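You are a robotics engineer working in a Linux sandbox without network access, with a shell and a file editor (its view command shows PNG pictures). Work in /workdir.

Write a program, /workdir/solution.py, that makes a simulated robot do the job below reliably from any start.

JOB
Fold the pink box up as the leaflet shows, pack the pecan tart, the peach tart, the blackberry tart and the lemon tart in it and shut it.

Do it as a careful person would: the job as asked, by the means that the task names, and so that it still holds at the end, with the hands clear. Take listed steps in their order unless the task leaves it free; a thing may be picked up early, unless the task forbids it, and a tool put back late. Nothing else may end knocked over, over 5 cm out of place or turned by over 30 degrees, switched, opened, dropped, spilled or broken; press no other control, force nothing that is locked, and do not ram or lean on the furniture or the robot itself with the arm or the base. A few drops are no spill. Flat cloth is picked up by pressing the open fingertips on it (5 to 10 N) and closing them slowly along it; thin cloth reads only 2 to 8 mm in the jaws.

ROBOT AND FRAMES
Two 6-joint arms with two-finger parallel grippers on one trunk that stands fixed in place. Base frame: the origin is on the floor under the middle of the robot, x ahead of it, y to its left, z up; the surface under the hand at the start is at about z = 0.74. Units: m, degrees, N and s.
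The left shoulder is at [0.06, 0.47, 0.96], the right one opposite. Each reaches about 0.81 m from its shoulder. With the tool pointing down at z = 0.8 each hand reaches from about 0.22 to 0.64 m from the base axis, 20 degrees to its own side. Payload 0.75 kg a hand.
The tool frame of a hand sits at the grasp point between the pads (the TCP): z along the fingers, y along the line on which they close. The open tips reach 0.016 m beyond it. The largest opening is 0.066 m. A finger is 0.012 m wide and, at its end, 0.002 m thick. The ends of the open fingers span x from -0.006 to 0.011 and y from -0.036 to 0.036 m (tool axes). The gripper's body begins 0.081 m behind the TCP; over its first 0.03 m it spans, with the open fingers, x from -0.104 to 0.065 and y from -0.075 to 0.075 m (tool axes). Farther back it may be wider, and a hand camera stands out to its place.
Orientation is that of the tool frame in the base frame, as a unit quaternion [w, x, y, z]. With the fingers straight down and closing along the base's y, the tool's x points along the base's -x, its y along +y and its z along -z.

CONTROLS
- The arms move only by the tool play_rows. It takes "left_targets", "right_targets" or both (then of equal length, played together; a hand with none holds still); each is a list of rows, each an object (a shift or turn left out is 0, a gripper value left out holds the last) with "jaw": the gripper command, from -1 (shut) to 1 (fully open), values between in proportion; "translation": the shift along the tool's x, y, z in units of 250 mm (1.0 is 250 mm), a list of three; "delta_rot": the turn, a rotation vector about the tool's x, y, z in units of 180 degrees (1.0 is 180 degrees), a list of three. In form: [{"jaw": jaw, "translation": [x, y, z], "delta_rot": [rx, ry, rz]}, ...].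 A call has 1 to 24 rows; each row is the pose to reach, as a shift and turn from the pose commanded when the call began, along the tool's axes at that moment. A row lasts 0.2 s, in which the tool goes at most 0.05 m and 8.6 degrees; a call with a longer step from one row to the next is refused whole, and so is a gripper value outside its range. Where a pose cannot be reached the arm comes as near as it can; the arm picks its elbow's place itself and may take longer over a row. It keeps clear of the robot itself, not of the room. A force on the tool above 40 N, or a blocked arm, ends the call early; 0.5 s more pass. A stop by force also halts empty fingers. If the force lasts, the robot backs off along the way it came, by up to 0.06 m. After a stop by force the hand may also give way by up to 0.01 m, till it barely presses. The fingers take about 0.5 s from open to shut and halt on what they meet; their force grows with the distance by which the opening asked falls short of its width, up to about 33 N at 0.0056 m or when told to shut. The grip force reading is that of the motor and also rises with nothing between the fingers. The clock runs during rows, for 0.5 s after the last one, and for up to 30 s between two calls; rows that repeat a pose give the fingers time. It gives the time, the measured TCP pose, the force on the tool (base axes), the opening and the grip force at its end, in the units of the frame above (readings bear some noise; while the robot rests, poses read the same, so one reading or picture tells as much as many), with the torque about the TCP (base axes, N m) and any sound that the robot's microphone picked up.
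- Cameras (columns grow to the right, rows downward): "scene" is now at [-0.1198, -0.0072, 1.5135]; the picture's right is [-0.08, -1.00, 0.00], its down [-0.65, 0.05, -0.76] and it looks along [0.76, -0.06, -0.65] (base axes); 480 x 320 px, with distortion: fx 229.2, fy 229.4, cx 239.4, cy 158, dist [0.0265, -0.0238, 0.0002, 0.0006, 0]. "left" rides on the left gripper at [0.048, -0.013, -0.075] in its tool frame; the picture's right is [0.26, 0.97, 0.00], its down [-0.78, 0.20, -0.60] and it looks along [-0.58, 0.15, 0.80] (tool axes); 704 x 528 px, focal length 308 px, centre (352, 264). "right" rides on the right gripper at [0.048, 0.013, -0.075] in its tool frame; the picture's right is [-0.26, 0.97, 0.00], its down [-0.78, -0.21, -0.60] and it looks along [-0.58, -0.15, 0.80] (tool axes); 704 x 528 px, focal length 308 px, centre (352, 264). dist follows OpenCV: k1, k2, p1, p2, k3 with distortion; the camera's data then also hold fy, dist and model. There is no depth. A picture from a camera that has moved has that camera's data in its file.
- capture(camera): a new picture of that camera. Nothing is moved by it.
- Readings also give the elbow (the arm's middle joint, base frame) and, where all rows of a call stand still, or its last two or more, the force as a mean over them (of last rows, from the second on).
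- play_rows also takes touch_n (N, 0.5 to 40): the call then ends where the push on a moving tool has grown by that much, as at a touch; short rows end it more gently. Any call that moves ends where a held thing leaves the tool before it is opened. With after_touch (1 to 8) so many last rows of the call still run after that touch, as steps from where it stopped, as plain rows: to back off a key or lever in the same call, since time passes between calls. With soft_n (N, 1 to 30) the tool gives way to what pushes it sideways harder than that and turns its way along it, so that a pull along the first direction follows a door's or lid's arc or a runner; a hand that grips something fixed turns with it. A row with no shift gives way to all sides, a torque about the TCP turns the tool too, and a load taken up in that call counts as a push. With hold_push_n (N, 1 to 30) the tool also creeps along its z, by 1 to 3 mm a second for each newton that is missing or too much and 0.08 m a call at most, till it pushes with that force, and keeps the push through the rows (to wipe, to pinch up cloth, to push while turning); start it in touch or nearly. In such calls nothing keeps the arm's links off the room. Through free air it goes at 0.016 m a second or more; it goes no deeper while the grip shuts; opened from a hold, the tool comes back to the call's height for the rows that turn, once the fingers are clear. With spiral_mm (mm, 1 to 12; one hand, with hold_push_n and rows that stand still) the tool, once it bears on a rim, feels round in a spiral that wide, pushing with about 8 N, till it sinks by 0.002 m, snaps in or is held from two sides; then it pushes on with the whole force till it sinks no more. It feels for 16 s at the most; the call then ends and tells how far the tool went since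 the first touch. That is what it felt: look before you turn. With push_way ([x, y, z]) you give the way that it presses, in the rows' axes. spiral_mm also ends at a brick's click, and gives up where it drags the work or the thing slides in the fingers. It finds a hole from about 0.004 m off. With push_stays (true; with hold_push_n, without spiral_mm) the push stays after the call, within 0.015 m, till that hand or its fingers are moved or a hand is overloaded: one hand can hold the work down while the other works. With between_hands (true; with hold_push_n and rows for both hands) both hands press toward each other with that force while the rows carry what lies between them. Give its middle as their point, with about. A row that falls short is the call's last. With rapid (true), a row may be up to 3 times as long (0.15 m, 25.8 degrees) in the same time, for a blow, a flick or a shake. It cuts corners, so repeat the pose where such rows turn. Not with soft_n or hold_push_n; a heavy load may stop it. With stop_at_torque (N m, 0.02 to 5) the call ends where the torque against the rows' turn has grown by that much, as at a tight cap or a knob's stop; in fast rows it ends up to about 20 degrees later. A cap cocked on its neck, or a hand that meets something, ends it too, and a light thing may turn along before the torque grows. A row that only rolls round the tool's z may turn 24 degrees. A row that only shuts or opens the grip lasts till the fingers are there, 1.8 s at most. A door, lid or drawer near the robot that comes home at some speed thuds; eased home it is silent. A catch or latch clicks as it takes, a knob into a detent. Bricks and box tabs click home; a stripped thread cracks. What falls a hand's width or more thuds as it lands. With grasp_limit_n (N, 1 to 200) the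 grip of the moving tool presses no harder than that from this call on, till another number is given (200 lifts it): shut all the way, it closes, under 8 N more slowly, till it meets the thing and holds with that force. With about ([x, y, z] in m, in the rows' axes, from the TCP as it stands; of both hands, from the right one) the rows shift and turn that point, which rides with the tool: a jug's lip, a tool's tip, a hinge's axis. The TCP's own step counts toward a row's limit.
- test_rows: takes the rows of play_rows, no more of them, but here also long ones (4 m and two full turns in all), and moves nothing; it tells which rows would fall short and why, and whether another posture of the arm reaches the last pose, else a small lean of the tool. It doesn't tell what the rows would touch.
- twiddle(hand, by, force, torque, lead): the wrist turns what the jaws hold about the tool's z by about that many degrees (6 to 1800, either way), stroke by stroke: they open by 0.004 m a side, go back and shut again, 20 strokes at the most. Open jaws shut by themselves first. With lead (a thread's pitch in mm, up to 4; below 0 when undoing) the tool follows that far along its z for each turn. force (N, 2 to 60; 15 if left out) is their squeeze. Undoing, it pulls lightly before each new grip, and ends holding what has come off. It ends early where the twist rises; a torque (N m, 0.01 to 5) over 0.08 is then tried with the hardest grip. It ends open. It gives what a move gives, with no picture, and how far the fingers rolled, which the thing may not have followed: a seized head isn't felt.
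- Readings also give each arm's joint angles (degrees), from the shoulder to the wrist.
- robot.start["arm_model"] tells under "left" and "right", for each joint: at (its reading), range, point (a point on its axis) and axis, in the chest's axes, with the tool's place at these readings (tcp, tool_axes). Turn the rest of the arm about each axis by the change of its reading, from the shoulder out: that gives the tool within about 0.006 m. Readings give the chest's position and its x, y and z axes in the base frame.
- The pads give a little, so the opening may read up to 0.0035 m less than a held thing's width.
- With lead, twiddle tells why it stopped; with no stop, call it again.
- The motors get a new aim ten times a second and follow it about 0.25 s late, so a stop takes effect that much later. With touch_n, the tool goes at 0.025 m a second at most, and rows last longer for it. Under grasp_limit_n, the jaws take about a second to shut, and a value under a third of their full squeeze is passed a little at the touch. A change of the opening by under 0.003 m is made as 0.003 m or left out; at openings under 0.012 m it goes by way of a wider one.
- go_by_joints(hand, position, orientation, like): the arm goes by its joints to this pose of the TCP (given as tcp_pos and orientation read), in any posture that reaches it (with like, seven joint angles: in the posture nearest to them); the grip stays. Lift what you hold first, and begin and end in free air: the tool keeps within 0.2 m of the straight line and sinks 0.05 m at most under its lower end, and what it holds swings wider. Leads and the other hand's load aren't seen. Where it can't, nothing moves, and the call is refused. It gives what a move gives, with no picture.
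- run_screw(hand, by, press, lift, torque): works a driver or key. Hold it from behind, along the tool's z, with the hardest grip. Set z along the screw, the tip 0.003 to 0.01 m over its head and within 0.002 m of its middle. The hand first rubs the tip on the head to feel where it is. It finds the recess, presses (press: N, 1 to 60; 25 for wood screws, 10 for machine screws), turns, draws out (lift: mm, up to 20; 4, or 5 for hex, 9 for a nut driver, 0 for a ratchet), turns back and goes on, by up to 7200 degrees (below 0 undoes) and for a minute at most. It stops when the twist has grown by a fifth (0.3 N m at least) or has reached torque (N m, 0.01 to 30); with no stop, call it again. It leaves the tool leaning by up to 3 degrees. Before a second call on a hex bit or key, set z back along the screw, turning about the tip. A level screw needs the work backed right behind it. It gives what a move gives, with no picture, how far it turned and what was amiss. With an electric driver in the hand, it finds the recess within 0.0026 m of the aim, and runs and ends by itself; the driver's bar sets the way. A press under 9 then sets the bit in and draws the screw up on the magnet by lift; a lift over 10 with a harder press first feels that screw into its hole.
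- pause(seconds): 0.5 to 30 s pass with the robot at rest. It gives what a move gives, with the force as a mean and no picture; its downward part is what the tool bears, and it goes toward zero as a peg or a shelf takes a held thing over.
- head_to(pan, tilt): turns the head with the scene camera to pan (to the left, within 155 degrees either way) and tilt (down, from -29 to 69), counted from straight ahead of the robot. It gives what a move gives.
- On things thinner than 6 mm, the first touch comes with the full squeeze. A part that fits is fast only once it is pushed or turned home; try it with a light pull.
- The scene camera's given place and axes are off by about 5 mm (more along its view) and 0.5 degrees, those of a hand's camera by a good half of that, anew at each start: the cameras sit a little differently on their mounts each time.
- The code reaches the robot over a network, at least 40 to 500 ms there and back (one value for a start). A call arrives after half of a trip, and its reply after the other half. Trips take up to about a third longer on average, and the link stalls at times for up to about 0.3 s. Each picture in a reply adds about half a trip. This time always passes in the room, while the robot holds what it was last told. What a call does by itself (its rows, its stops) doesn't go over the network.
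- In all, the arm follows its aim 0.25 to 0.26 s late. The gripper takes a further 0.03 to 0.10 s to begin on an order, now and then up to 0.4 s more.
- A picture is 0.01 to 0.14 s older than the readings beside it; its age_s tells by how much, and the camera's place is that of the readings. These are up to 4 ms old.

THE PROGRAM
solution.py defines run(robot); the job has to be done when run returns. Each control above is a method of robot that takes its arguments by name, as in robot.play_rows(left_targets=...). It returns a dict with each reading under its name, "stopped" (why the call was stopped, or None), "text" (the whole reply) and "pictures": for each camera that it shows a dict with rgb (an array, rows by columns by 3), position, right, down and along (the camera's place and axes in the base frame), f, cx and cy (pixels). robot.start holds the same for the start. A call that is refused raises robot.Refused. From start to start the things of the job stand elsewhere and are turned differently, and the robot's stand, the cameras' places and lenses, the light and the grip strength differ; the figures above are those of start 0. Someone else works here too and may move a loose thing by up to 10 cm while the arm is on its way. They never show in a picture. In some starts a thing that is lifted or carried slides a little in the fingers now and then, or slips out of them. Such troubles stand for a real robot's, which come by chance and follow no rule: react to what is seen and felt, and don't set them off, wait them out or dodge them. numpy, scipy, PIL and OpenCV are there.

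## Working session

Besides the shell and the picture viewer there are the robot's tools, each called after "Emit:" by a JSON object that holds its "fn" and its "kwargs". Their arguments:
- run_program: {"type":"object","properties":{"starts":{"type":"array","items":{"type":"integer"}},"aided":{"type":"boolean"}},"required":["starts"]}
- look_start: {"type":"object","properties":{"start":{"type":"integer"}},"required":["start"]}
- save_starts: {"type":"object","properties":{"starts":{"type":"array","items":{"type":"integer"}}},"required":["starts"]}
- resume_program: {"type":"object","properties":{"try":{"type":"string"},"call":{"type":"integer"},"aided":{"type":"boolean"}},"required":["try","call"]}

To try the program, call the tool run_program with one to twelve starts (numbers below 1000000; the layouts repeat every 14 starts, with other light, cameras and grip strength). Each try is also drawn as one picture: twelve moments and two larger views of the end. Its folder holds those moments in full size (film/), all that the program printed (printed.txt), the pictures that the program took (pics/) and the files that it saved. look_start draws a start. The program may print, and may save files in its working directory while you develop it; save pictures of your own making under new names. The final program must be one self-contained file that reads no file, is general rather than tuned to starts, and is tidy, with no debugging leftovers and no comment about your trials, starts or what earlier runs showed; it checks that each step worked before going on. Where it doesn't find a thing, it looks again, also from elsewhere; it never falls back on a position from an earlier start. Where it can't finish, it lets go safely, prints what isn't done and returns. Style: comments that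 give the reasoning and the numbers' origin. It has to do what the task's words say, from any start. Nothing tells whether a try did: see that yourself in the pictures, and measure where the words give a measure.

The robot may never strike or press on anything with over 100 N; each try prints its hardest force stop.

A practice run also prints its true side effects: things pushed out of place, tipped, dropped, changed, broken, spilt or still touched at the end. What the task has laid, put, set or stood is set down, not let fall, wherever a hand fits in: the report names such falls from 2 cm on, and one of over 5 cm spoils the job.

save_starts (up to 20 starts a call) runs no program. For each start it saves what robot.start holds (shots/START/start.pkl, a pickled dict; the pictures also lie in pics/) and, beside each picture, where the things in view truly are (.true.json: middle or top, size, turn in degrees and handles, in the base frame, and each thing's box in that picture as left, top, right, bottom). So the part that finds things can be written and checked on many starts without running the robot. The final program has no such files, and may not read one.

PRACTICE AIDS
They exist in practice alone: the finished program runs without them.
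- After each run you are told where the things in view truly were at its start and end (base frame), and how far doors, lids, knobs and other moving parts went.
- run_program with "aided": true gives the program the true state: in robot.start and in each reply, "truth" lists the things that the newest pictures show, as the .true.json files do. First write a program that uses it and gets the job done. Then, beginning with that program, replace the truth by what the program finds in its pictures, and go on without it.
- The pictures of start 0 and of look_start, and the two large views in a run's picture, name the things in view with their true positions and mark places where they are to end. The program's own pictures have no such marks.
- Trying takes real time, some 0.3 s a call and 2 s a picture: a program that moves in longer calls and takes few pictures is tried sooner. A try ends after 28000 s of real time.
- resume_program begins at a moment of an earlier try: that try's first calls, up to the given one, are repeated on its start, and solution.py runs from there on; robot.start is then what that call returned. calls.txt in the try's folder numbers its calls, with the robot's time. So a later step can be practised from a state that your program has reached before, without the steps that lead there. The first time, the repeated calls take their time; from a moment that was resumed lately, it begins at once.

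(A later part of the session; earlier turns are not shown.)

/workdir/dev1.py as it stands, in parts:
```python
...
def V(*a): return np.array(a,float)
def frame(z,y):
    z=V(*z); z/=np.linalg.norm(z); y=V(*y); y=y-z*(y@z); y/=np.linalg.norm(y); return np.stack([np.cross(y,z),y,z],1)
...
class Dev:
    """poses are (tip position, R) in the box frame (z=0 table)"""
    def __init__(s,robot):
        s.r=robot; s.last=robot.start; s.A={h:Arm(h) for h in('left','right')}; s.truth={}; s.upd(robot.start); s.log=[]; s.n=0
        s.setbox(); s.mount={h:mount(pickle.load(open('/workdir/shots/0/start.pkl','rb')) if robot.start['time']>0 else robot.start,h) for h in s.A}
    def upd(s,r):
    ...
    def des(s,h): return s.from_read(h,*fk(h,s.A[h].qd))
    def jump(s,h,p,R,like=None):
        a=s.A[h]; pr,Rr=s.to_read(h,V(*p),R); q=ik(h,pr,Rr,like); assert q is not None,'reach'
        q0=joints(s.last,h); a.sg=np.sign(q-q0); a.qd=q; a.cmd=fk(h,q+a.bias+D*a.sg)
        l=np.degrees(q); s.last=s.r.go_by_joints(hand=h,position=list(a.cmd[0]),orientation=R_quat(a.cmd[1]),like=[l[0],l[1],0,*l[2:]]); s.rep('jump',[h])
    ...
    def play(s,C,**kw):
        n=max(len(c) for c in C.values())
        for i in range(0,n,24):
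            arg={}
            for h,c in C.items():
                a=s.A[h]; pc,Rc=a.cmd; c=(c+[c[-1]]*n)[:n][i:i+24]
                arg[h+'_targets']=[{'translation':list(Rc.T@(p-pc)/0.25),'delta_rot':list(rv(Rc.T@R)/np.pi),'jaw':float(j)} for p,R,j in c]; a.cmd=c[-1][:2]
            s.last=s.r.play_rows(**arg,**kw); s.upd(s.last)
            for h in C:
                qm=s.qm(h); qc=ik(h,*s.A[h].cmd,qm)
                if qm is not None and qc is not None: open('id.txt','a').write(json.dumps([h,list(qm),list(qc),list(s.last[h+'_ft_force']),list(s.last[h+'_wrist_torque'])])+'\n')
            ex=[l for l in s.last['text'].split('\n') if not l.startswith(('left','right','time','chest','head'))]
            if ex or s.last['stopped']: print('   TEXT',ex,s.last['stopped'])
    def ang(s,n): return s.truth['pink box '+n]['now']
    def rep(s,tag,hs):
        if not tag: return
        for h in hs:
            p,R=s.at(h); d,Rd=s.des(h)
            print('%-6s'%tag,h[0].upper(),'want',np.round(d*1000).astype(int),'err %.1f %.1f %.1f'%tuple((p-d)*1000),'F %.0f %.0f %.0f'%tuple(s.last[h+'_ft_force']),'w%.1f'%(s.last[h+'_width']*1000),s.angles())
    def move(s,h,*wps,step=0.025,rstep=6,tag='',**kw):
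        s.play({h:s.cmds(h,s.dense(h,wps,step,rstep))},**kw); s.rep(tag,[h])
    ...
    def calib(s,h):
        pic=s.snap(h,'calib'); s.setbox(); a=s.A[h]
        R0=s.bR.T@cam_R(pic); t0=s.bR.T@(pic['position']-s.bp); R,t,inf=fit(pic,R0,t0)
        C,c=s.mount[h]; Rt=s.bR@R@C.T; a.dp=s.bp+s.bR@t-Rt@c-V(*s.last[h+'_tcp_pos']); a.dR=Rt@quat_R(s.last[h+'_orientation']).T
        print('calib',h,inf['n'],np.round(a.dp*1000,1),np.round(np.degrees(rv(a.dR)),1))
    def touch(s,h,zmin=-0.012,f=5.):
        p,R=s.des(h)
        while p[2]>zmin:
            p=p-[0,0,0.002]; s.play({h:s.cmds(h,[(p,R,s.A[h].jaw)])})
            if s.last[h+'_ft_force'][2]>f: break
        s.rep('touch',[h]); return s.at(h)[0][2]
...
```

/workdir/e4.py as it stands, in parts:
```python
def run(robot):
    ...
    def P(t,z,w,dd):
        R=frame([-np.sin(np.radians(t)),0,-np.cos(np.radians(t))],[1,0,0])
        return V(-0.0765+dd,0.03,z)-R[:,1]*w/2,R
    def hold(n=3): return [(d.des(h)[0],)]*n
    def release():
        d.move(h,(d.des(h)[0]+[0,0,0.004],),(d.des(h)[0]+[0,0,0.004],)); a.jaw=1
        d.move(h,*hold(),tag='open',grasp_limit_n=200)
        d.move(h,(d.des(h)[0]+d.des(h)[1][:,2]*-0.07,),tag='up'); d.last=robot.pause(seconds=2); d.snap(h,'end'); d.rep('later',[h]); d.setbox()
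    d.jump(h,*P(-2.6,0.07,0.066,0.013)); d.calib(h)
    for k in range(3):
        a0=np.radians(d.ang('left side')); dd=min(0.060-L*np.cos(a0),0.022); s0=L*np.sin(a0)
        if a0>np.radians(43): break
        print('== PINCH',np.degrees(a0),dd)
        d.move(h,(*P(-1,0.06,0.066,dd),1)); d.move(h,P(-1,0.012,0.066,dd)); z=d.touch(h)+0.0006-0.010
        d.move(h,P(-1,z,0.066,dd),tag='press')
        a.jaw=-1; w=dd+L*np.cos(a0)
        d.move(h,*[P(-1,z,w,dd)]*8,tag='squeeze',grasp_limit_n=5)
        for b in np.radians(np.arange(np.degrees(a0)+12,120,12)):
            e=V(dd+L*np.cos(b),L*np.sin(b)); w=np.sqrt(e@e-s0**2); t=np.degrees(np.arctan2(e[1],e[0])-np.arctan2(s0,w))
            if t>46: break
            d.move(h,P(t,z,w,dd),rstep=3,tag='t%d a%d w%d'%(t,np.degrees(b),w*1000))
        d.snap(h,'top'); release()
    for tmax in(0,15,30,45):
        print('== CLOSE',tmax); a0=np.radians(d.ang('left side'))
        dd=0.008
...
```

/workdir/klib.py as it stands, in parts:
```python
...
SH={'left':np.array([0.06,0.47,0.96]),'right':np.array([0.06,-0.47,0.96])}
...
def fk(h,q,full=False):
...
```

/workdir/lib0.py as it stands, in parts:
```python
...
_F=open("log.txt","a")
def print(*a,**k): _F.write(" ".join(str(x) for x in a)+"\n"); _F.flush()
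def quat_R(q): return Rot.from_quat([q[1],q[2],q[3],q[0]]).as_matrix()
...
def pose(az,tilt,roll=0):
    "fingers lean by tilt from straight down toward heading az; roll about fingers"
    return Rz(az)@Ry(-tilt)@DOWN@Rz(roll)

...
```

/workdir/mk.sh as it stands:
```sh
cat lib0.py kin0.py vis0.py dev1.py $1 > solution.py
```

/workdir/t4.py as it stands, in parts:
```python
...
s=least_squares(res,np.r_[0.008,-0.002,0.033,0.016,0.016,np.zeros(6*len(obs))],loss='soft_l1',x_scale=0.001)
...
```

Emit:
{"fn": "resume_program", "kwargs": {"try": "011_start0", "call": 46, "aided": true}}

```text
start 0: the program crashed; ended at 77 s after 13 calls; force stops 0; side effects: tart box is still touched; tart box left side is still touched; picture: runs/014_start0/film.png
truly, at the start (base frame, m): pink box middle [0.462, 0.066, 0.741], turned 5.0 degrees; pecan tart middle [0.445, -0.363, 0.755], turned 66.0 degrees; pink box inside top [0.462, 0.067, 0.743], turned 5.0 degrees; peach tart middle [0.479, -0.288, 0.755], turned 103.0 degrees; blackberry tart middle [0.363, -0.326, 0.755], turned 140.0 degrees; lemon tart middle [0.397, -0.251, 0.755], turned 177.0 degrees; pink box left side middle [0.361, 0.057, 0.741], turned to -0.0 degrees (shut 90.0, open 0.0); pink box left front ear middle [0.37, -0.05, 0.741], turned to -0.0 degrees (shut 90.0, open 0.0); pink box front wall middle [0.472, -0.041, 0.741], turned to -0.0 degrees (shut 90.0, open 0.0); pink box left back ear middle [0.352, 0.163, 0.741], turned to 0.0 degrees (shut 90.0, open 0.0); pink box wall top middle [0.474, -0.07, 0.741], turned to -0.0 degrees (shut 90.0, open 0.0); pink box inner wall middle [0.477, -0.098, 0.741], turned to 0.0 degrees (shut 90.0, open 0.0); small baking sheet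 middle [0.421, -0.307, 0.744], turned 66.0 degrees; pink box back wall middle [0.453, 0.173, 0.741], turned to -0.0 degrees (shut 90.0, open 0.0); pink box right side middle [0.564, 0.075, 0.741], turned to -0.0 degrees (shut 90.0, open 0.0); pink box right front ear middle [0.573, -0.033, 0.741], turned to -0.0 degrees (shut 90.0, open 0.0)
truly, at the end (base frame, m): pink box middle [0.472, 0.054, 0.741], turned 6.0 degrees; pecan tart middle [0.445, -0.363, 0.755], turned 66.0 degrees; pink box inside top [0.471, 0.055, 0.743], turned 6.0 degrees; peach tart middle [0.479, -0.288, 0.755], turned 103.0 degrees; blackberry tart middle [0.363, -0.326, 0.755], turned 140.0 degrees; lemon tart middle [0.397, -0.251, 0.755], turned 177.0 degrees; pink box left side middle [0.378, 0.044, 0.76], turned to 45.2 degrees (shut 90.0, open 0.0); pink box left back ear middle [0.366, 0.15, 0.76], turned to 0.4 degrees (shut 90.0, open 0.0); pink box back wall middle [0.46, 0.16, 0.742], turned to 0.2 degrees (shut 90.0, open 0.0); pink box left front ear middle [0.389, -0.063, 0.76], turned to 0.5 degrees (shut 90.0, open 0.0); pink box front wall middle [0.483, -0.053, 0.742], turned to 0.3 degrees (shut 90.0, open 0.0); pink box wall top middle [0.486, -0.082, 0.742], turned to -0.0 degrees (shut 90.0, open 0.0); pink box left lid wing middle [0.358, 0.255, 0.742], turned to 0.1 degrees (shut 90.0, open 0.0); pink box right side middle [0.573, 0.065, 0.742], turned to 0.1 degrees (shut 90.0, open 0.0); pink box lid middle [0.449, 0.262, 0.742], turned to -0.3 degrees (shut 90.0, open 0.0); pink box right back ear middle [0.562, 0.171, 0.742], turned to 0.3 degrees (shut 90.0, open 0.0)
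truly, parts that move: pink box left side turns from 90 (shut) to 0 (open) degrees: -0 at the start, -0 to 45.3 on the way, 45.2 at the end; pink box left front ear turns from 90 (shut) to 0 (open) degrees: -0 at the start, -0 to 0.5 on the way, 0.5 at the end; pink box front wall turns from 90 (shut) to 0 (open) degrees: -0 at the start, -0 to 0.4 on the way, 0.3 at the end; pink box left back ear turns from 90 (shut) to 0 (open) degrees: 0 at the start, 0 to 0.4 on the way, 0.4 at the end; pink box wall top turns from 90 (shut) to 0 (open) degrees: -0 at the start, -0 to -0 on the way, -0 at the end; pink box inner wall turns from 90 (shut) to 0 (open) degrees: 0 at the start, 0 to 0 on the way, -0 at the end; pink box back wall turns from 90 (shut) to 0 (open) degrees: -0 at the start, -0 to 0.2 on the way, 0.2 at the end; pink box right side turns from 90 (shut) to 0 (open) degrees: -0 at the start, -0 to 0.1 on the way, 0.1 at the end
Traceback (most recent call last):
  File "solution.py", line 290, in run
    d.move(h,P(t,z,w,dd),rstep=3,tag='t%d a%d w%d'%(t,np.degrees(b),w*1000))
    ~~~~~~^^^^^^^^^^^^^^^^^^^^^^^^^^^^^^^^^^^^^^^^^^^^^^^^^^^^^^^^^^^^^^^^^^
  File "solution.py", line 239, in move
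    s.play({h:s.cmds(h,s.dense(h,wps,step,rstep))},**kw); s.rep(tag,[h])
              ~~~~~~^^^^^^^^^^^^^^^^^^^^^^^^^^^^^
  File "solution.py", line 215, in cmds
    assert (q>QLO).all() and (q<QHI).all(),('limit',h,np.degrees(q))
           ^^^^^^^^^^^^^^^^^^^^^^^^^^^^^^^
AssertionError: ('limit', 'left', array([ 39.6434,  72.9415,  31.9018,  28.05  , 104.077 , -44.838 ]))
```

```bash
cd /workdir && cut -c1-170 runs/014*/log.txt
```

```text
jump   L want [-96  30  69] err 0.9 -0.5 -1.6 F 6 -8 -3 w65.6 LS=15 box467,56,741 y6
calib left 169 [-1.8 -4.7  3.2] [-0.1 -0.2  0.3]
== PINCH 14.600000000000001 0.01064683230541947
touch  L want [-99  30   3] err -1.0 -0.8 0.2 F 0 0 6 w65.6 LS=15 box467,56,741 y6
press  L want [-99  30  -6] err 1.7 -4.6 9.1 F -2 3 16 w65.6 LS=15 box470,54,741 y6
squeeze L want [-96  30  -6] err 2.3 -4.5 9.5 F -6 7 15 w57.2 LS=15 box469,53,741 y6
t9 a26 w59 L want [-95  30  -1] err 1.0 -5.7 9.7 F -6 5 13 w54.4 LS=27 box470,53,741 y6
t19 a38 w58 L want [-93  30   4] err 0.9 -5.9 9.7 F -5 4 12 w53.2 LS=38 box470,53,741 y6
t29 a50 w56 L want [-91  30   8] err -2.1 -6.1 9.3 F 1 -2 11 w46.8 LS=45 box472,54,741 y6
```

```bash
cd /workdir && python3 - <<'EOF'
import json,glob,pickle,numpy as np
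for i in range(14):
    T={}
    for f in glob.glob(f'shots/{i}/pics/*.true.json'):
        for t in json.load(open(f))['things']: T[t['name']]=t
    b=T['pink box']; s=T.get('small baking sheet'); l=T.get('leaflet')
    print(i,b['centre'][:2],b['yaw'],'| tray',s and (s['centre'][:2],s['yaw']),'| leaf',l and (l['centre'],l['yaw']))
d=pickle.load(open('shots/0/start.pkl','rb'))
print([ (j['range']) for j in d['arm_model']['left']['joints']] if 'joints' in d['arm_model']['left'] else d['arm_model']['left'])
EOF
cat rect.py | head -30
```

```text
0 [0.462, 0.066] 5.0 | tray ([0.421, -0.307], 66.0) | leaf None
1 [0.434, 0.19] -159.0 | tray None | leaf None
2 [0.366, 0.053] -15.0 | tray ([0.405, -0.31], -2.0) | leaf None
3 [0.469, 0.258] 24.0 | tray ([0.558, -0.274], -88.0) | leaf None
4 [0.392, 0.07] -31.0 | tray ([0.537, -0.304], 166.0) | leaf None
5 [0.477, 0.072] -9.0 | tray ([0.459, -0.32], 41.0) | leaf None
6 [0.468, 0.009] 6.0 | tray ([0.391, -0.33], 104.0) | leaf None
7 [0.421, 0.044] 46.0 | tray ([0.392, -0.302], -8.0) | leaf None
8 [0.445, 0.049] 1.0 | tray ([0.413, -0.313], -179.0) | leaf None
9 [0.473, 0.034] 7.0 | tray ([0.438, -0.291], -99.0) | leaf None
10 [0.419, 0.103] 18.0 | tray ([0.485, -0.293], -151.0) | leaf None
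11 [0.437, 0.082] -7.0 | tray ([0.536, -0.29], 49.0) | leaf None
12 [0.474, 0.147] 179.0 | tray ([0.569, -0.313], -116.0) | leaf None
13 [0.35, 0.053] 4.0 | tray ([0.441, -0.282], -139.0) | leaf None
{'at': [56.79, 39.06, 0.0, 48.48, -0.05, 93.51, 56.43], 'range': [[-175.0, 175.0], [-104.0, 70.0], [0.0, 0.0], [2.0, 178.0], [-175.0, 175.0], [-105.0, 126.0], [-175.0, 175.0]], 'point': [[0.06, 0.47, -0.048], [0.06, 0.47, 0.0], [0.06, 0.47, 0.0], [0.1889, 0.2732, 0.1954], [0.2983, 0.106, 0.204], [0.3531, 0.0224, 0.2083], [0.3521, 0.0241, 0.1036]], 'axis': [[0.0, 0.0, -1.0], [0.8366, 0.5478, 0.0], [0.0, 0.0, 0.0], [0.8366, 0.5478, 0.0], [-0.5473, 0.8359, -0.0429], [0.8366, 0.5478, 0.0008], [0.0094, -0.0158, 0.9998]], 'slides': [False, False, False, False, False, False, False], 'tcp': [0.3513, 0.0256, 0.0086], 'tool_axes': [[-0.9999, 0.0053, 0.0087], [0.0055, 0.9999, 0.0158], [-0.0086, 0.0158, -0.9998]]}
import pickle,numpy as np,cv2
from PIL import Image
def proj(pic,P):
    d=P-pic['position']; x=d@pic['right']; y=d@pic['down']; z=d@pic['along']
    x=x/z;y=y/z
    if 'dist' in pic:
        k1,k2,p1,p2,k3=pic['dist']; r2=x*x+y*y; g=1+k1*r2+k2*r2*r2+k3*r2**3
        x,y=x*g+2*p1*x*y+p2*(r2+2*x*x),y*g+p1*(r2+2*y*y)+2*p2*x*y
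    return pic['f']*x+pic['cx'],pic.get('fy',pic['f'])*y+pic['cy']
if __name__=='__main__':
    s=0.0025
    xs=np.arange(0.95,0.1,-s); ys=np.arange(0.75,-0.6,-s)
    X,Y=np.meshgrid(xs,ys,indexing='ij'); P=np.stack([X,Y,np.full_like(X,0.741)],-1)
    W=Image.new('RGB',(len(ys)*3,len(xs)*5))
    for i in range(14):
        d=pickle.load(open(f'shots/{i}/start.pkl','rb')); pic=d['pictures']['scene']
        u,v=proj(pic,P); im=cv2.remap(np.ascontiguousarray(pic['rgb']),u.astype('f4'),v.astype('f4'),cv2.INTER_LINEAR)
        for x in np.arange(0.2,0.95,0.1):
            r=int((0.95-x)/s); im[r,::4]=(255,255,0); cv2.putText(im,'%.1f'%x,(0,r),0,0.4,(255,255,0))
        for y in np.arange(-0.4,0.7,0.2):
            c=int((0.75-y)/s); im[::4,c]=(255,255,0); cv2.putText(im,'%.1f'%y,(c,12),0,0.4,(255,255,0))
        cv2.putText(im,str(i),(30,30),0,0.8,(0,255,255),2)
        W.paste(Image.fromarray(im),((i%3)*len(ys),(i//3)*len(xs)))
    W.save('dbg/a.png')
```

```bash
cd /workdir && python3 - <<'EOF'
s=open('e4.py').read()
s=s.replace("d.jump(h,*P(-2.6,0.07,0.066,0.013)); d.calib(h)","d.jump(h,*P(-2.6,0.07,0.066,0.013)); d.calib(h); d.move(h,P(-2.6,0.04,0.066,0.013)); d.calib(h)")
s=s.replace("for k in range(3):","for k in range(4):")
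s=s.replace("""        d.move(h,(*P(-1,0.06,0.066,dd),1)); d.move(h,P(-1,0.012,0.066,dd)); z=d.touch(h)+0.0006-0.010
        d.move(h,P(-1,z,0.066,dd),tag='press')""","""        d.move(h,(*P(-3,0.06,0.066,dd),1)); d.move(h,P(-3,0.012,0.066,dd)); z=d.touch(h)+0.0015-0.011
        d.move(h,P(-3,z,0.066,dd),tag='press')""")
s=s.replace("*[P(-1,z,w,dd)]*8,tag='squeeze',grasp_limit_n=5)","*[P(-3,z,w,dd)]*8,tag='squeeze',grasp_limit_n=6)")
s=s.replace("rstep=3,tag='t%d a%d w%d'%(t,np.degrees(b),w*1000))","rstep=3,tag='t%d a%d w%d'%(t,np.degrees(b),w*1000),grasp_limit_n=float(max(1,5.5-8*np.sin(np.radians(t)))))")
s=s.replace("a0=np.radians(d.ang('left side')); dd=min(0.060","a0=np.radians(d.ang('left side')); dd=min(0.062")
open('e4.py','w').write(s)
s=open('dev1.py').read()
s=s.replace("'/workdir/shots/0/start.pkl'","'/workdir/shots/%d/start.pkl'%START")
s="START=3\n"+s
open('dev1.py','w').write(s)
EOF
sh mk.sh e4.py
```

```text
(no output)
```

Emit:
{"fn": "run_program", "kwargs": {"starts": [3], "aided": true}}

```text
start 3: the program ran to its end; ended at 291 s after 208 calls; force stops 1, the hardest at 42 N; side effects: none; picture: runs/015_start3/film.png
truly, at the start (base frame, m): pink box middle [0.469, 0.258, 0.741], turned 24.0 degrees; pecan tart middle [0.511, -0.235, 0.755], turned -88.0 degrees; pink box inside top [0.468, 0.26, 0.743], turned 24.0 degrees; peach tart middle [0.514, -0.317, 0.755], turned -51.0 degrees; blackberry tart middle [0.601, -0.231, 0.755], turned -14.0 degrees; lemon tart middle [0.604, -0.313, 0.755], turned 23.0 degrees; small baking sheet middle [0.558, -0.274, 0.744], turned -88.0 degrees; pink box left front ear middle [0.419, 0.119, 0.741], turned to -0.0 degrees (shut 90.0, open 0.0); pink box left side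 middle [0.375, 0.217, 0.741], turned to -0.0 degrees (shut 90.0, open 0.0); pink box front wall middle [0.512, 0.16, 0.741], turned to -0.0 degrees (shut 90.0, open 0.0); pink box wall top middle [0.524, 0.134, 0.741], turned to -0.0 degrees (shut 90.0, open 0.0); pink box left back ear middle [0.333, 0.315, 0.741], turned to 0.0 degrees (shut 90.0, open 0.0); pink box inner wall middle [0.535, 0.108, 0.741], turned to 0.0 degrees (shut 90.0, open 0.0)
truly, at the end (base frame, m): pink box middle [0.47, 0.258, 0.741], turned 24.0 degrees; pecan tart middle [0.511, -0.235, 0.755], turned -88.0 degrees; pink box inside top [0.469, 0.26, 0.743], turned 24.0 degrees; peach tart middle [0.514, -0.317, 0.755], turned -51.0 degrees; blackberry tart middle [0.601, -0.231, 0.755], turned -14.0 degrees; lemon tart middle [0.604, -0.313, 0.755], turned 23.0 degrees; pink box back wall middle [0.426, 0.356, 0.741], turned to 0.0 degrees (shut 90.0, open 0.0); pink box left side middle [0.376, 0.217, 0.742], turned to 0.1 degrees (shut 90.0, open 0.0); pink box right side middle [0.563, 0.299, 0.741], turned to -0.0 degrees (shut 90.0, open 0.0); pink box left back ear middle [0.333, 0.315, 0.742], turned to 0.0 degrees (shut 90.0, open 0.0); pink box front wall middle [0.513, 0.16, 0.741], turned to -0.0 degrees (shut 90.0, open 0.0); pink box right back ear middle [0.52, 0.397, 0.742], turned to 0.0 degrees (shut 90.0, open 0.0); pink box wall top middle [0.524, 0.134, 0.741], turned to -0.0 degrees (shut 90.0, open 0.0); pink box left front ear middle [0.42, 0.119, 0.742], turned to -0.0 degrees (shut 90.0, open 0.0); pink box right front ear middle [0.606, 0.201, 0.741], turned to -0.0 degrees (shut 90.0, open 0.0); pink box lid middle [0.385, 0.45, 0.741], turned to -0.0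 degrees (shut 90.0, open 0.0)
truly, parts that move: pink box left front ear turns from 90 (shut) to 0 (open) degrees: -0 at the start, -0 to -0 on the way, -0 at the end; pink box left side turns from 90 (shut) to 0 (open) degrees: -0 at the start, -0 to 0.1 on the way, 0.1 at the end; pink box front wall turns from 90 (shut) to 0 (open) degrees: -0 at the start, -0 to -0 on the way, -0 at the end; pink box wall top turns from 90 (shut) to 0 (open) degrees: -0 at the start, -0 to -0 on the way, -0 at the end; pink box left back ear turns from 90 (shut) to 0 (open) degrees: 0 at the start, 0 to 0 on the way, 0 at the end; pink box inner wall turns from 90 (shut) to 0 (open) degrees: 0 at the start, 0 to 0 on the way, -0 at the end; pink box back wall turns from 90 (shut) to 0 (open) degrees: -0 at the start, -0 to -0 on the way, 0 at the end; pink box left lid wing turns from 90 (shut) to 0 (open) degrees: 0 at the start, 0 to 0 on the way, 0 at the end
```

```bash
cd /workdir && cut -c1-170 runs/015*/log.txt
```

```text
jump   L want [-96  30  69] err 0.9 -1.9 2.2 F 6 -5 -3 w65.9  box469,258,741 y24
calib left 190 [0.6 1.5 0.1] [0.4 0.6 2.4]
calib left 174 [ 0.3  1.7 -0.5] [0.5 0.7 2.3]
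== PINCH -0.0 0.011000000000000003
touch  L want [-98  30   0] err 2.4 -0.9 1.1 F 1 1 8 w65.9  box469,258,741 y24
press  L want [-98  30 -10] err 2.7 -1.3 10.9 F -11 8 33 w65.9  box469,258,741 y24
   TEXT ['stops so far: 1, the hardest at 42 N', 'stopped in row 2 (left hand): the force on the tool passed its limit at 42 N (the readings are from after the stop); the
squeeze L want [-96  30 -10] err -1.2 -2.3 11.3 F -1 1 3 w63.0  box469,258,741 y24
   TEXT ['stops so far: 1, the hardest at 42 N'] None
t9 a12 w61 L want [-96  30  -3] err -2.5 -1.0 12.8 F -4 3 2 w39.3  box469,258,742 y24
   TEXT ['stops so far: 1, the hardest at 42 N'] None
t19 a24 w61 L want [-94  30   2] err -2.4 -1.6 12.6 F -5 2 2 w15.4  box469,258,742 y24
   TEXT ['stops so far: 1, the hardest at 42 N'] None
t29 a36 w60 L want [-92  30   7] err -2.2 -1.4 12.9 F -6 3 2 w0.0  box469,258,742 y24
   TEXT ['stops so far: 1, the hardest at 42 N'] None
t40 a48 w58 L want [-88  30  11] err -1.7 -0.4 12.3 F -8 2 3 w0.0  box469,258,742 y24
   TEXT ['stops so far: 1, the hardest at 42 N'] None
   TEXT ['stops so far: 1, the hardest at 42 N'] None
open   L want [-88  30  15] err -1.9 -0.5 13.6 F 2 -1 -4 w65.9  box469,258,742 y24
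   TEXT ['stops so far: 1, the hardest at 42 N'] None
up     L want [-43  30  68] err -2.2 0.5 12.3 F 1 -1 -5 w65.9  box469,258,742 y24
later  L want [-43  30  68] err -1.4 0.1 13.4 F 2 -0 -4 w65.9  box469,258,742 y24
== PINCH 0.1 0.01100007767742233
   TEXT ['stops so far: 1, the hardest at 42 N'] None
   TEXT ['stops so far: 1, the hardest at 42 N'] None
   TEXT ['stops so far: 1, the hardest at 42 N'] None
   TEXT ['stops so far: 1, the hardest at 42 N'] None
   TEXT ['stops so far: 1, the hardest at 42 N'] None
   TEXT ['stops so far: 1, the hardest at 42 N'] None
   TEXT ['stops so far: 1, the hardest at 42 N'] None
   TEXT ['stops so far: 1, the hardest at 42 N'] None
   TEXT ['stops so far: 1, the hardest at 42 N'] None
   TEXT ['stops so far: 1, the hardest at 42 N'] None
   TEXT ['stops so far: 1, the hardest at 42 N'] None
   TEXT ['stops so far: 1, the hardest at 42 N'] None
   TEXT ['stops so far: 1, the hardest at 42 N'] None
touch  L want [-98  30 -12] err 0.1 -0.2 13.5 F -3 4 6 w65.9  box469,258,742 y24
   TEXT ['stops so far: 1, the hardest at 42 N'] None
press  L want [-98  30  -9] err -0.7 -0.2 14.0 F 0 -1 -5 w65.9  box469,258,742 y24
   TEXT ['stops so far: 1, the hardest at 42 N'] None
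squeeze L want [-96  30  -9] err -0.4 -3.0 15.8 F -1 1 1 w35.8  box469,258,742 y24
   TEXT ['stops so far: 1, the hardest at 42 N'] None
t9 a12 w61 L want [-96  30  -2] err -2.1 -1.1 13.2 F -6 2 2 w0.0  box469,258,742 y24
   TEXT ['stops so far: 1, the hardest at 42 N'] None
t19 a24 w61 L want [-94  30   3] err -2.1 -1.1 13.1 F -6 3 2 w0.0  box469,258,742 y24
   TEXT ['stops so far: 1, the hardest at 42 N'] None
t29 a36 w60 L want [-92  30   7] err -2.5 -1.6 13.2 F -6 3 1 w0.0  box469,258,742 y24
   TEXT ['stops so far: 1, the hardest at 42 N'] None
t40 a48 w58 L want [-88  30  11] err -2.3 -1.0 12.8 F -6 3 2 w0.0  box469,258,742 y24
   TEXT ['stops so far: 1, the hardest at 42 N'] None
   TEXT ['stops so far: 1, the hardest at 42 N'] None
open   L want [-88  30  15] err -1.8 -1.1 14.9 F -2 0 -4 w65.7  box469,258,742 y24
   TEXT ['stops so far: 1, the hardest at 42 N'] None
up     L want [-43  30  69] err -1.3 1.1 11.4 F 1 -2 -4 w65.7  box469,258,742 y24
later  L want [-43  30  69] err -0.4 0.8 12.2 F 2 0 -5 w65.7  box469,258,742 y24
== PINCH 0.1 0.01100007767742233
   TEXT ['stops so far: 1, the hardest at 42 N'] None
   TEXT ['stops so far: 1, the hardest at 42 N'] None
   TEXT ['stops so far: 1, the hardest at 42 N'] None
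   TEXT ['stops so far: 1, the hardest at 42 N'] None
   TEXT ['stops so far: 1, the hardest at 42 N'] None
   TEXT ['stops so far: 1, the hardest at 42 N'] None
   TEXT ['stops so far: 1, the hardest at 42 N'] None
   TEXT ['stops so far: 1, the hardest at 42 N'] None
   TEXT ['stops so far: 1, the hardest at 42 N'] None
   TEXT ['stops so far: 1, the hardest at 42 N'] None
   TEXT ['stops so far: 1, the hardest at 42 N'] None
   TEXT ['stops so far: 1, the hardest at 42 N'] None
   TEXT ['stops so far: 1, the hardest at 42 N'] None
touch  L want [-98  30 -12] err -0.7 -0.1 13.3 F -4 4 6 w65.8  box469,258,742 y24
   TEXT ['stops so far: 1, the hardest at 42 N'] None
press  L want [-98  30 -10] err 0.4 -1.1 14.6 F 3 -2 -5 w65.7  box469,258,742 y24
   TEXT ['stops so far: 1, the hardest at 42 N'] None
squeeze L want [-96  30 -10] err -0.6 -3.2 16.2 F -0 -0 -0 w35.7  box469,258,742 y24
   TEXT ['stops so far: 1, the hardest at 42 N'] None
t9 a12 w61 L want [-96  30  -3] err -2.4 -1.3 12.5 F -5 2 1 w7.6  box469,258,742 y24
   TEXT ['stops so far: 1, the hardest at 42 N'] None
t19 a24 w61 L want [-94  30   2] err -2.3 -1.0 12.0 F -5 2 2 w0.0  box469,258,742 y24
   TEXT ['stops so far: 1, the hardest at 42 N'] None
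t29 a36 w60 L want [-92  30   7] err -1.7 -1.2 12.8 F -6 3 2 w0.0  box469,258,742 y24
   TEXT ['stops so far: 1, the hardest at 42 N'] None
t40 a48 w58 L want [-88  30  11] err -2.0 -1.3 12.4 F -6 2 2 w0.0  box469,258,742 y24
   TEXT ['stops so far: 1, the hardest at 42 N'] None
   TEXT ['stops so far: 1, the hardest at 42 N'] None
open   L want [-88  30  15] err -1.6 -1.3 14.1 F 1 -1 -4 w65.9  box469,258,742 y24
   TEXT ['stops so far: 1, the hardest at 42 N'] None
up     L want [-43  30  69] err -1.2 0.2 11.7 F 1 -1 -5 w65.9  box469,258,742 y24
later  L want [-43  30  69] err -0.6 -0.5 13.3 F 1 -0 -4 w65.9  box469,258,742 y24
== PINCH 0.1 0.01100007767742233
   TEXT ['stops so far: 1, the hardest at 42 N'] None
   TEXT ['stops so far: 1, the hardest at 42 N'] None
   TEXT ['stops so far: 1, the hardest at 42 N'] None
   TEXT ['stops so far: 1, the hardest at 42 N'] None
   TEXT ['stops so far: 1, the hardest at 42 N'] None
   TEXT ['stops so far: 1, the hardest at 42 N'] None
   TEXT ['stops so far: 1, the hardest at 42 N'] None
   TEXT ['stops so far: 1, the hardest at 42 N'] None
   TEXT ['stops so far: 1, the hardest at 42 N'] None
   TEXT ['stops so far: 1, the hardest at 42 N'] None
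   TEXT ['stops so far: 1, the hardest at 42 N'] None
   TEXT ['stops so far: 1, the hardest at 42 N'] None
   TEXT ['stops so far: 1, the hardest at 42 N'] None
touch  L want [-98  30 -12] err -0.5 -0.6 13.3 F -3 3 6 w65.9  box469,258,742 y24
   TEXT ['stops so far: 1, the hardest at 42 N'] None
press  L want [-98  30 -10] err -0.8 -0.5 13.7 F 2 -1 -6 w65.9  box469,258,742 y24
   TEXT ['stops so far: 1, the hardest at 42 N'] None
squeeze L want [-96  30 -10] err -0.9 -2.7 16.1 F -3 2 0 w36.0  box469,258,742 y24
   TEXT ['stops so far: 1, the hardest at 42 N'] None
t9 a12 w61 L want [-96  30  -3] err -2.5 -1.3 12.8 F -6 3 1 w0.0  box469,258,742 y24
   TEXT ['stops so far: 1, the hardest at 42 N'] None
t19 a24 w61 L want [-94  30   2] err -2.0 -1.5 13.2 F -7 4 2 w0.0  box469,258,742 y24
   TEXT ['stops so far: 1, the hardest at 42 N'] None
t29 a36 w60 L want [-92  30   7] err -1.7 -0.9 13.1 F -6 3 3 w0.0  box469,258,742 y24
   TEXT ['stops so far: 1, the hardest at 42 N'] None
t40 a48 w58 L want [-88  30  11] err -1.5 -1.1 12.3 F -7 2 2 w0.0  box469,258,742 y24
   TEXT ['stops so far: 1, the hardest at 42 N'] None
   TEXT ['stops so far: 1, the hardest at 42 N'] None
open   L want [-88  30  15] err -1.1 -1.6 14.6 F 8 -4 -5 w65.9  box469,258,742 y24
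   TEXT ['stops so far: 1, the hardest at 42 N'] None
up     L want [-43  30  69] err -0.1 0.7 12.3 F 2 0 -4 w65.9  box469,258,742 y24
later  L want [-43  30  69] err 1.3 -0.1 14.0 F 1 -0 -3 w65.9  box469,258,742 y24
== CLOSE 0
   TEXT ['stops so far: 1, the hardest at 42 N'] None
   TEXT ['stops so far: 1, the hardest at 42 N'] None
   TEXT ['stops so far: 1, the hardest at 42 N'] None
   TEXT ['stops so far: 1, the hardest at 42 N'] None
   TEXT ['stops so far: 1, the hardest at 42 N'] None
   TEXT ['stops so far: 1, the hardest at 42 N'] None
   TEXT ['stops so far: 1, the hardest at 42 N'] None
   TEXT ['stops so far: 1, the hardest at 42 N'] None
   TEXT ['stops so far: 1, the hardest at 42 N'] None
   TEXT ['stops so far: 1, the hardest at 42 N'] None
   TEXT ['stops so far: 1, the hardest at 42 N'] None
   TEXT ['stops so far: 1, the hardest at 42 N'] None
   TEXT ['stops so far: 1, the hardest at 42 N'] None
   TEXT ['stops so far: 1, the hardest at 42 N'] None
touch  L want [-101   30  -12] err 0.4 -0.1 14.0 F -4 3 9 w65.8  box469,258,741 y24
   TEXT ['stops so far: 1, the hardest at 42 N'] None
press  L want [-101   30   -5] err -0.1 1.1 13.6 F 2 -1 -6 w65.9  box469,258,741 y24
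   TEXT ['stops so far: 1, the hardest at 42 N'] None
w50    L want [-93  30  -5] err -0.4 -0.1 12.6 F -5 4 2 w51.0  box469,258,741 y24
   TEXT ['stops so far: 1, the hardest at 42 N'] None
w40    L want [-88  30  -5] err -0.7 -0.8 12.5 F -4 3 2 w39.8  box469,258,741 y24
   TEXT ['stops so far: 1, the hardest at 42 N'] None
w30    L want [-83  30  -5] err -0.9 -0.8 12.4 F -6 4 2 w30.9  box469,258,741 y24
   TEXT ['stops so far: 1, the hardest at 42 N'] None
w20    L want [-78  30  -5] err -1.5 -0.3 12.4 F -4 3 3 w19.6  box469,258,741 y24
   TEXT ['stops so far: 1, the hardest at 42 N'] None
w12    L want [-74  30  -5] err -1.5 -1.1 12.3 F -5 3 3 w12.5  box469,258,741 y24
   TEXT ['stops so far: 1, the hardest at 42 N'] None
grip   L want [-76  30  18] err 0.4 -0.9 14.7 F 5 -2 -5 w0.0  box469,258,741 y24
   TEXT ['stops so far: 1, the hardest at 42 N'] None
open   L want [-76  30  18] err 0.1 0.2 14.9 F 5 -4 -3 w65.9  box469,258,741 y24
   TEXT ['stops so far: 1, the hardest at 42 N'] None
up     L want [-76  30  88] err 0.0 -0.2 14.9 F 1 -0 -6 w65.9  box469,258,741 y24
later  L want [-76  30  88] err 1.1 -1.4 17.7 F 3 -2 -4 w65.9  box469,258,741 y24
== CLOSE 15
   TEXT ['stops so far: 1, the hardest at 42 N'] None
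   TEXT ['stops so far: 1, the hardest at 42 N'] None
   TEXT ['stops so far: 1, the hardest at 42 N'] None
   TEXT ['stops so far: 1, the hardest at 42 N'] None
   TEXT ['stops so far: 1, the hardest at 42 N'] None
   TEXT ['stops so far: 1, the hardest at 42 N'] None
   TEXT ['stops so far: 1, the hardest at 42 N'] None
   TEXT ['stops so far: 1, the hardest at 42 N'] None
   TEXT ['stops so far: 1, the hardest at 42 N'] None
   TEXT ['stops so far: 1, the hardest at 42 N'] None
   TEXT ['stops so far: 1, the hardest at 42 N'] None
   TEXT ['stops so far: 1, the hardest at 42 N'] None
   TEXT ['stops so far: 1, the hardest at 42 N'] None
   TEXT ['stops so far: 1, the hardest at 42 N'] None
touch  L want [-101   30  -12] err 1.1 -0.6 14.3 F -4 3 8 w65.8  box470,258,741 y24
   TEXT ['stops so far: 1, the hardest at 42 N'] None
press  L want [-101   30   -5] err 1.5 -1.1 15.0 F 4 -4 -5 w65.9  box470,258,741 y24
   TEXT ['stops so far: 1, the hardest at 42 N'] None
w50    L want [-93  30  -5] err -1.1 -0.3 13.5 F -5 3 2 w51.2  box470,258,741 y24
   TEXT ['stops so far: 1, the hardest at 42 N'] None
w40    L want [-88  30  -5] err -0.5 -0.9 13.5 F -5 3 2 w41.0  box470,258,741 y24
   TEXT ['stops so far: 1, the hardest at 42 N'] None
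w30    L want [-83  30  -5] err -1.6 -0.8 13.6 F -4 3 2 w32.1  box470,258,741 y24
   TEXT ['stops so far: 1, the hardest at 42 N'] None
w20    L want [-78  30  -5] err -1.3 -1.5 13.4 F -5 3 2 w19.7  box470,258,741 y24
   TEXT ['stops so far: 1, the hardest at 42 N'] None
w12    L want [-74  30  -5] err -1.2 -1.3 13.1 F -5 3 2 w10.9  box470,258,741 y24
   TEXT ['stops so far: 1, the hardest at 42 N'] None
grip   L want [-76  30  18] err 1.1 -1.7 15.5 F 6 -4 -4 w0.0  box470,258,741 y24
   TEXT ['stops so far: 1, the hardest at 42 N'] None
t15    L want [-72  30  18] err -1.1 -1.5 12.9 F -6 3 2 w0.0  box470,258,741 y24
   TEXT ['stops so far: 1, the hardest at 42 N'] None
open   L want [-72  30  18] err -1.7 -1.9 13.5 F -6 3 1 w65.9  box470,258,741 y24
   TEXT ['stops so far: 1, the hardest at 42 N'] None
up     L want [-54  30  86] err -0.7 -0.4 14.5 F 0 -1 -5 w65.9  box470,258,741 y24
later  L want [-54  30  86] err 1.0 -1.6 17.4 F 2 -0 -4 w65.9  box470,258,741 y24
== CLOSE 30
   TEXT ['stops so far: 1, the hardest at 42 N'] None
   TEXT ['stops so far: 1, the hardest at 42 N'] None
   TEXT ['stops so far: 1, the hardest at 42 N'] None
   TEXT ['stops so far: 1, the hardest at 42 N'] None
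   TEXT ['stops so far: 1, the hardest at 42 N'] None
   TEXT ['stops so far: 1, the hardest at 42 N'] None
   TEXT ['stops so far: 1, the hardest at 42 N'] None
   TEXT ['stops so far: 1, the hardest at 42 N'] None
   TEXT ['stops so far: 1, the hardest at 42 N'] None
   TEXT ['stops so far: 1, the hardest at 42 N'] None
   TEXT ['stops so far: 1, the hardest at 42 N'] None
   TEXT ['stops so far: 1, the hardest at 42 N'] None
   TEXT ['stops so far: 1, the hardest at 42 N'] None
   TEXT ['stops so far: 1, the hardest at 42 N'] None
touch  L want [-101   30  -12] err 1.6 -2.8 14.4 F -1 1 5 w65.9  box470,258,741 y24
   TEXT ['stops so far: 1, the hardest at 42 N'] None
press  L want [-101   30   -5] err 1.5 -2.4 15.4 F 4 -4 -5 w65.9  box469,258,741 y24
   TEXT ['stops so far: 1, the hardest at 42 N'] None
w50    L want [-93  30  -5] err -0.4 -0.0 13.5 F -5 4 2 w57.0  box469,258,741 y24
   TEXT ['stops so far: 1, the hardest at 42 N'] None
w40    L want [-88  30  -5] err -0.4 -1.0 13.4 F -4 3 2 w42.0  box469,258,741 y24
   TEXT ['stops so far: 1, the hardest at 42 N'] None
w30    L want [-83  30  -5] err -0.6 -0.7 13.1 F -6 4 3 w33.0  box469,258,741 y24
   TEXT ['stops so far: 1, the hardest at 42 N'] None
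w20    L want [-78  30  -5] err -0.6 -0.6 13.4 F -6 3 2 w21.0  box469,258,741 y24
   TEXT ['stops so far: 1, the hardest at 42 N'] None
w12    L want [-74  30  -5] err -0.8 -1.8 13.5 F -5 2 1 w12.0  box469,258,741 y24
   TEXT ['stops so far: 1, the hardest at 42 N'] None
grip   L want [-76  30  18] err 1.5 -2.1 15.7 F 5 -4 -5 w0.1  box469,258,741 y24
   TEXT ['stops so far: 1, the hardest at 42 N'] None
t15    L want [-72  30  18] err -0.7 -1.6 14.2 F -5 3 2 w0.1  box469,258,741 y24
   TEXT ['stops so far: 1, the hardest at 42 N'] None
t30    L want [-68  30  16] err -0.4 -1.4 13.6 F -7 2 1 w0.1  box469,258,741 y24
   TEXT ['stops so far: 1, the hardest at 42 N'] None
open   L want [-68  30  16] err 0.1 -2.0 14.0 F -6 2 3 w65.7  box469,258,741 y24
   TEXT ['stops so far: 1, the hardest at 42 N'] None
up     L want [-33  30  77] err 0.2 -0.7 12.6 F 1 -1 -5 w65.7  box469,258,741 y24
later  L want [-33  30  77] err 1.6 -1.4 15.8 F 2 -1 -3 w65.7  box469,258,741 y24
== CLOSE 45
   TEXT ['stops so far: 1, the hardest at 42 N'] None
   TEXT ['stops so far: 1, the hardest at 42 N'] None
   TEXT ['stops so far: 1, the hardest at 42 N'] None
   TEXT ['stops so far: 1, the hardest at 42 N'] None
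   TEXT ['stops so far: 1, the hardest at 42 N'] None
   TEXT ['stops so far: 1, the hardest at 42 N'] None
   TEXT ['stops so far: 1, the hardest at 42 N'] None
   TEXT ['stops so far: 1, the hardest at 42 N'] None
   TEXT ['stops so far: 1, the hardest at 42 N'] None
   TEXT ['stops so far: 1, the hardest at 42 N'] None
   TEXT ['stops so far: 1, the hardest at 42 N'] None
   TEXT ['stops so far: 1, the hardest at 42 N'] None
   TEXT ['stops so far: 1, the hardest at 42 N'] None
   TEXT ['stops so far: 1, the hardest at 42 N'] None
touch  L want [-101   30  -12] err 1.2 -0.3 14.3 F -5 4 6 w65.5  box469,258,741 y24
   TEXT ['stops so far: 1, the hardest at 42 N'] None
press  L want [-101   30   -5] err 0.7 -0.5 14.3 F 2 -2 -5 w65.7  box470,258,741 y24
   TEXT ['stops so far: 1, the hardest at 42 N'] None
w50    L want [-93  30  -5] err 0.2 -1.4 13.9 F -5 4 2 w51.4  box470,258,741 y24
   TEXT ['stops so far: 1, the hardest at 42 N'] None
w40    L want [-88  30  -5] err 0.1 -1.2 13.8 F -5 3 2 w42.4  box470,258,741 y24
   TEXT ['stops so far: 1, the hardest at 42 N'] None
w30    L want [-83  30  -5] err 1.3 -1.0 13.5 F -4 4 2 w30.4  box470,258,741 y24
   TEXT ['stops so far: 1, the hardest at 42 N'] None
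w20    L want [-78  30  -5] err 1.0 -2.0 13.2 F -4 2 2 w21.4  box470,258,741 y24
   TEXT ['stops so far: 1, the hardest at 42 N'] None
w12    L want [-74  30  -5] err -0.1 -1.4 14.0 F -3 2 2 w12.5  box470,258,741 y24
   TEXT ['stops so far: 1, the hardest at 42 N'] None
grip   L want [-76  30  18] err 1.5 -1.2 15.6 F 4 -2 -5 w0.0  box470,258,741 y24
   TEXT ['stops so far: 1, the hardest at 42 N'] None
t15    L want [-72  30  18] err -1.2 -1.4 14.2 F -6 3 2 w0.0  box470,258,741 y24
   TEXT ['stops so far: 1, the hardest at 42 N'] None
t30    L want [-68  30  16] err -0.3 -1.5 13.7 F -8 3 2 w0.0  box470,258,741 y24
   TEXT ['stops so far: 1, the hardest at 42 N'] None
t45    L want [-64  30  14] err 0.4 -1.3 12.9 F -8 3 3 w0.0  box470,258,741 y24
   TEXT ['stops so far: 1, the hardest at 42 N'] None
open   L want [-64  30  14] err 0.6 -1.9 13.1 F -5 1 2 w65.9  box470,258,741 y24
   TEXT ['stops so far: 1, the hardest at 42 N'] None
up     L want [-15  30  63] err 1.2 0.3 11.6 F -9 2 1 w65.9  box470,258,741 y24
later  L want [-15  30  63] err 2.0 -0.2 11.8 F -5 2 2 w65.9  box470,258,741 y24
```

```bash
cd /workdir
cat > t6.py <<'EOF'
exec(open('klib.py').read().replace('def print','def _p'))
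import sys,glob
D=[json.loads(l) for l in open('runs/014_start0/id.txt')]+[json.loads(l) for l in open('runs/015_start3/id.txt')][:9]
E=[];T=[];Q=[]
for h,qm,qc,F,M in D:
    J=fk(h,np.array(qm),True)[2]; E.append(np.array(qc)-qm); T.append(-J.T@np.r_[F,M]); Q.append(qm)
E,T,Q=map(np.array,(E,T,Q))
for j in range(6):
    A=np.c_[T[:,j],np.ones(len(E))]; c=np.linalg.lstsq(A,E[:,j],rcond=None)[0]
    print(j,'k %.1f'%(1/c[0]),'bias %.2f'%np.degrees(c[1]),'res %.3f deg'%np.degrees((A@c-E[:,j]).std()),'range',np.round([T[:,j].min(),T[:,j].max()],2))
print(np.round(np.c_[np.degrees(E),T],2))
EOF
python3 t6.py; grep -m1 -A0 'stopped in row' runs/015_start3/log.txt | cut -c1-600
```

```text
0 k 122.3 bias -0.01 res 0.220 deg range [-0.66  0.55]
1 k 227.1 bias -0.74 res 0.208 deg range [-1.58  9.  ]
2 k -770.9 bias 0.00 res 0.305 deg range [-0.61  2.8 ]
3 k 126.2 bias -0.13 res 0.336 deg range [-0.57  0.33]
4 k 235.1 bias -0.19 res 0.413 deg range [-3.37  0.27]
5 k 10.6 bias 0.21 res 0.338 deg range [-0.15  0.17]
[[-0.29 -0.56  0.23  0.51 -0.45 -0.47 -0.23  0.79  0.41 -0.01 -0.14 -0.03]
 [-0.19 -0.34  0.05  0.21 -0.46  0.02  0.53  1.07  0.55  0.27 -0.08  0.03]
 [-0.18 -0.37 -0.04  0.23 -0.23  0.03 -0.2   1.37  0.74 -0.   -0.08  0.02]
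 [-0.2  -0.24 -0.08  0.22 -0.32  0.03 -0.19  1.32  0.85  0.03  0.02  0.01]
 [-0.19 -0.36 -0.11  0.19 -0.28  0.06 -0.24  1.58  0.17  0.02 -0.55  0.02]
 [-0.19 -0.14 -0.15  0.2  -0.37 -0.02  0.24  3.03  1.32  0.24 -0.22 -0.05]
 [-0.1   0.94 -0.43  0.04 -0.04 -0.59  0.1   7.39  2.63  0.33 -0.72 -0.13]
 [-0.09  0.57 -0.    0.18 -0.41 -0.79 -0.04  5.85  0.54  0.22 -1.51 -0.15]
 [-0.17  0.65 -0.16  0.03 -0.08 -0.57 -0.52  5.43  0.74  0.03 -1.5  -0.05]
 [-0.26  1.05 -0.89  0.07  0.81 -0.71 -0.66  5.29  1.2  -0.18 -1.26 -0.1 ]
 [-0.49  0.7  -0.47 -0.09  0.06 -0.41 -0.15  5.73  2.8  -0.57 -0.35 -0.11]
 [ 0.12 -0.32  0.01 -0.21 -0.21 -0.05  0.36  1.    0.89  0.02  0.09 -0.07]
 [ 0.32 -1.77 -0.57 -0.44  0.06  0.6   0.12 -1.58 -0.59  0.    0.27 -0.02]
 [ 0.38 -0.31  0.4  -0.61 -0.58  0.55  0.21  1.08  0.69  0.04 -0.02 -0.02]
 [ 0.33 -0.31  0.26 -0.38 -0.35  0.31  0.38  1.1   1.08  0.08  0.19 -0.03]
 [ 0.3  -0.28  0.23 -0.38 -0.35  0.28  0.15  1.42  1.07  0.02  0.13 -0.03]
 [ 0.34 -0.41  0.23 -0.59 -0.32  0.48  0.53  1.33  1.05  0.1   0.11 -0.05]
 [ 0.26 -0.31  0.19 -0.37 -0.27  0.23  0.3   1.28  1.16  0.04  0.21 -0.06]
 [ 0.27 -0.11  0.09 -0.39 -0.4   0.26  0.55  2.79  1.19  0.02 -0.31 -0.05]
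 [ 0.36  1.38 -0.05 -0.8  -1.88  1.26 -0.11  9.   -0.61 -0.33 -3.37  0.17]]
   TEXT ['stops so far: 1, the hardest at 42 N', 'stopped in row 2 (left hand): the force on the tool passed its limit at 42 N (the readings are from after the stop); the commanded pose is now the measured one'] stopped in row 2 (left hand): the force on the tool passed its limit at 42 N (the readings are from after the stop); the commanded pose is now the measured one
```

```bash
cd /workdir && cat > e6.py <<'EOF'
def run(robot):
    d=Dev(robot); d.bp=V(0,0,0.74); d.bR=np.eye(3); h='left'; a=d.A[h]
    for R,p in((pose(-60,10),[0.30,0.0]),(pose(-40,30),[0.45,-0.05]),(frame([0.4,0,-0.9],[1,0,0]),[0.29,0.12])):
        p=V(*p,0)
        d.jump(h,p+[0,0,0.08],R)
        d.move(h,(p+[0,0,0.05],R,-1),(p+[0,0,0.016],R,-1)); z=d.touch(h); p=d.des(h)[0]
        while d.last[h+'_ft_force'][2]<17: p=p-[0,0,0.0015]; d.move(h,(p,),(p,))
        d.rep('press',[h]); r=p-SH[h]; r[2]=0; r/=np.linalg.norm(r); t=np.cross([0,0,1],r)
        for v in [t*k for k in(.008,.016,0.024,0.008,-0.008,-0.016,-0.024,0)]+[r*k for k in(.003,.006,0,-.003,-.006,0)]:
            d.move(h,(p+v,),(p+v,),(p+v,),tag='v')
        d.move(h,(p+[0,0,0.06],))
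EOF
python3 - <<'EOF'
s=open('dev1.py').read()
s=s.replace("""            if ex or s.last['stopped']: print('   TEXT',ex,s.last['stopped'])""","""            if s.last['stopped']: print('   STOP',s.last['stopped']); raise SystemExit""")
open('dev1.py','w').write(s)
EOF
sh mk.sh e6.py
```

```text
(no output)
```

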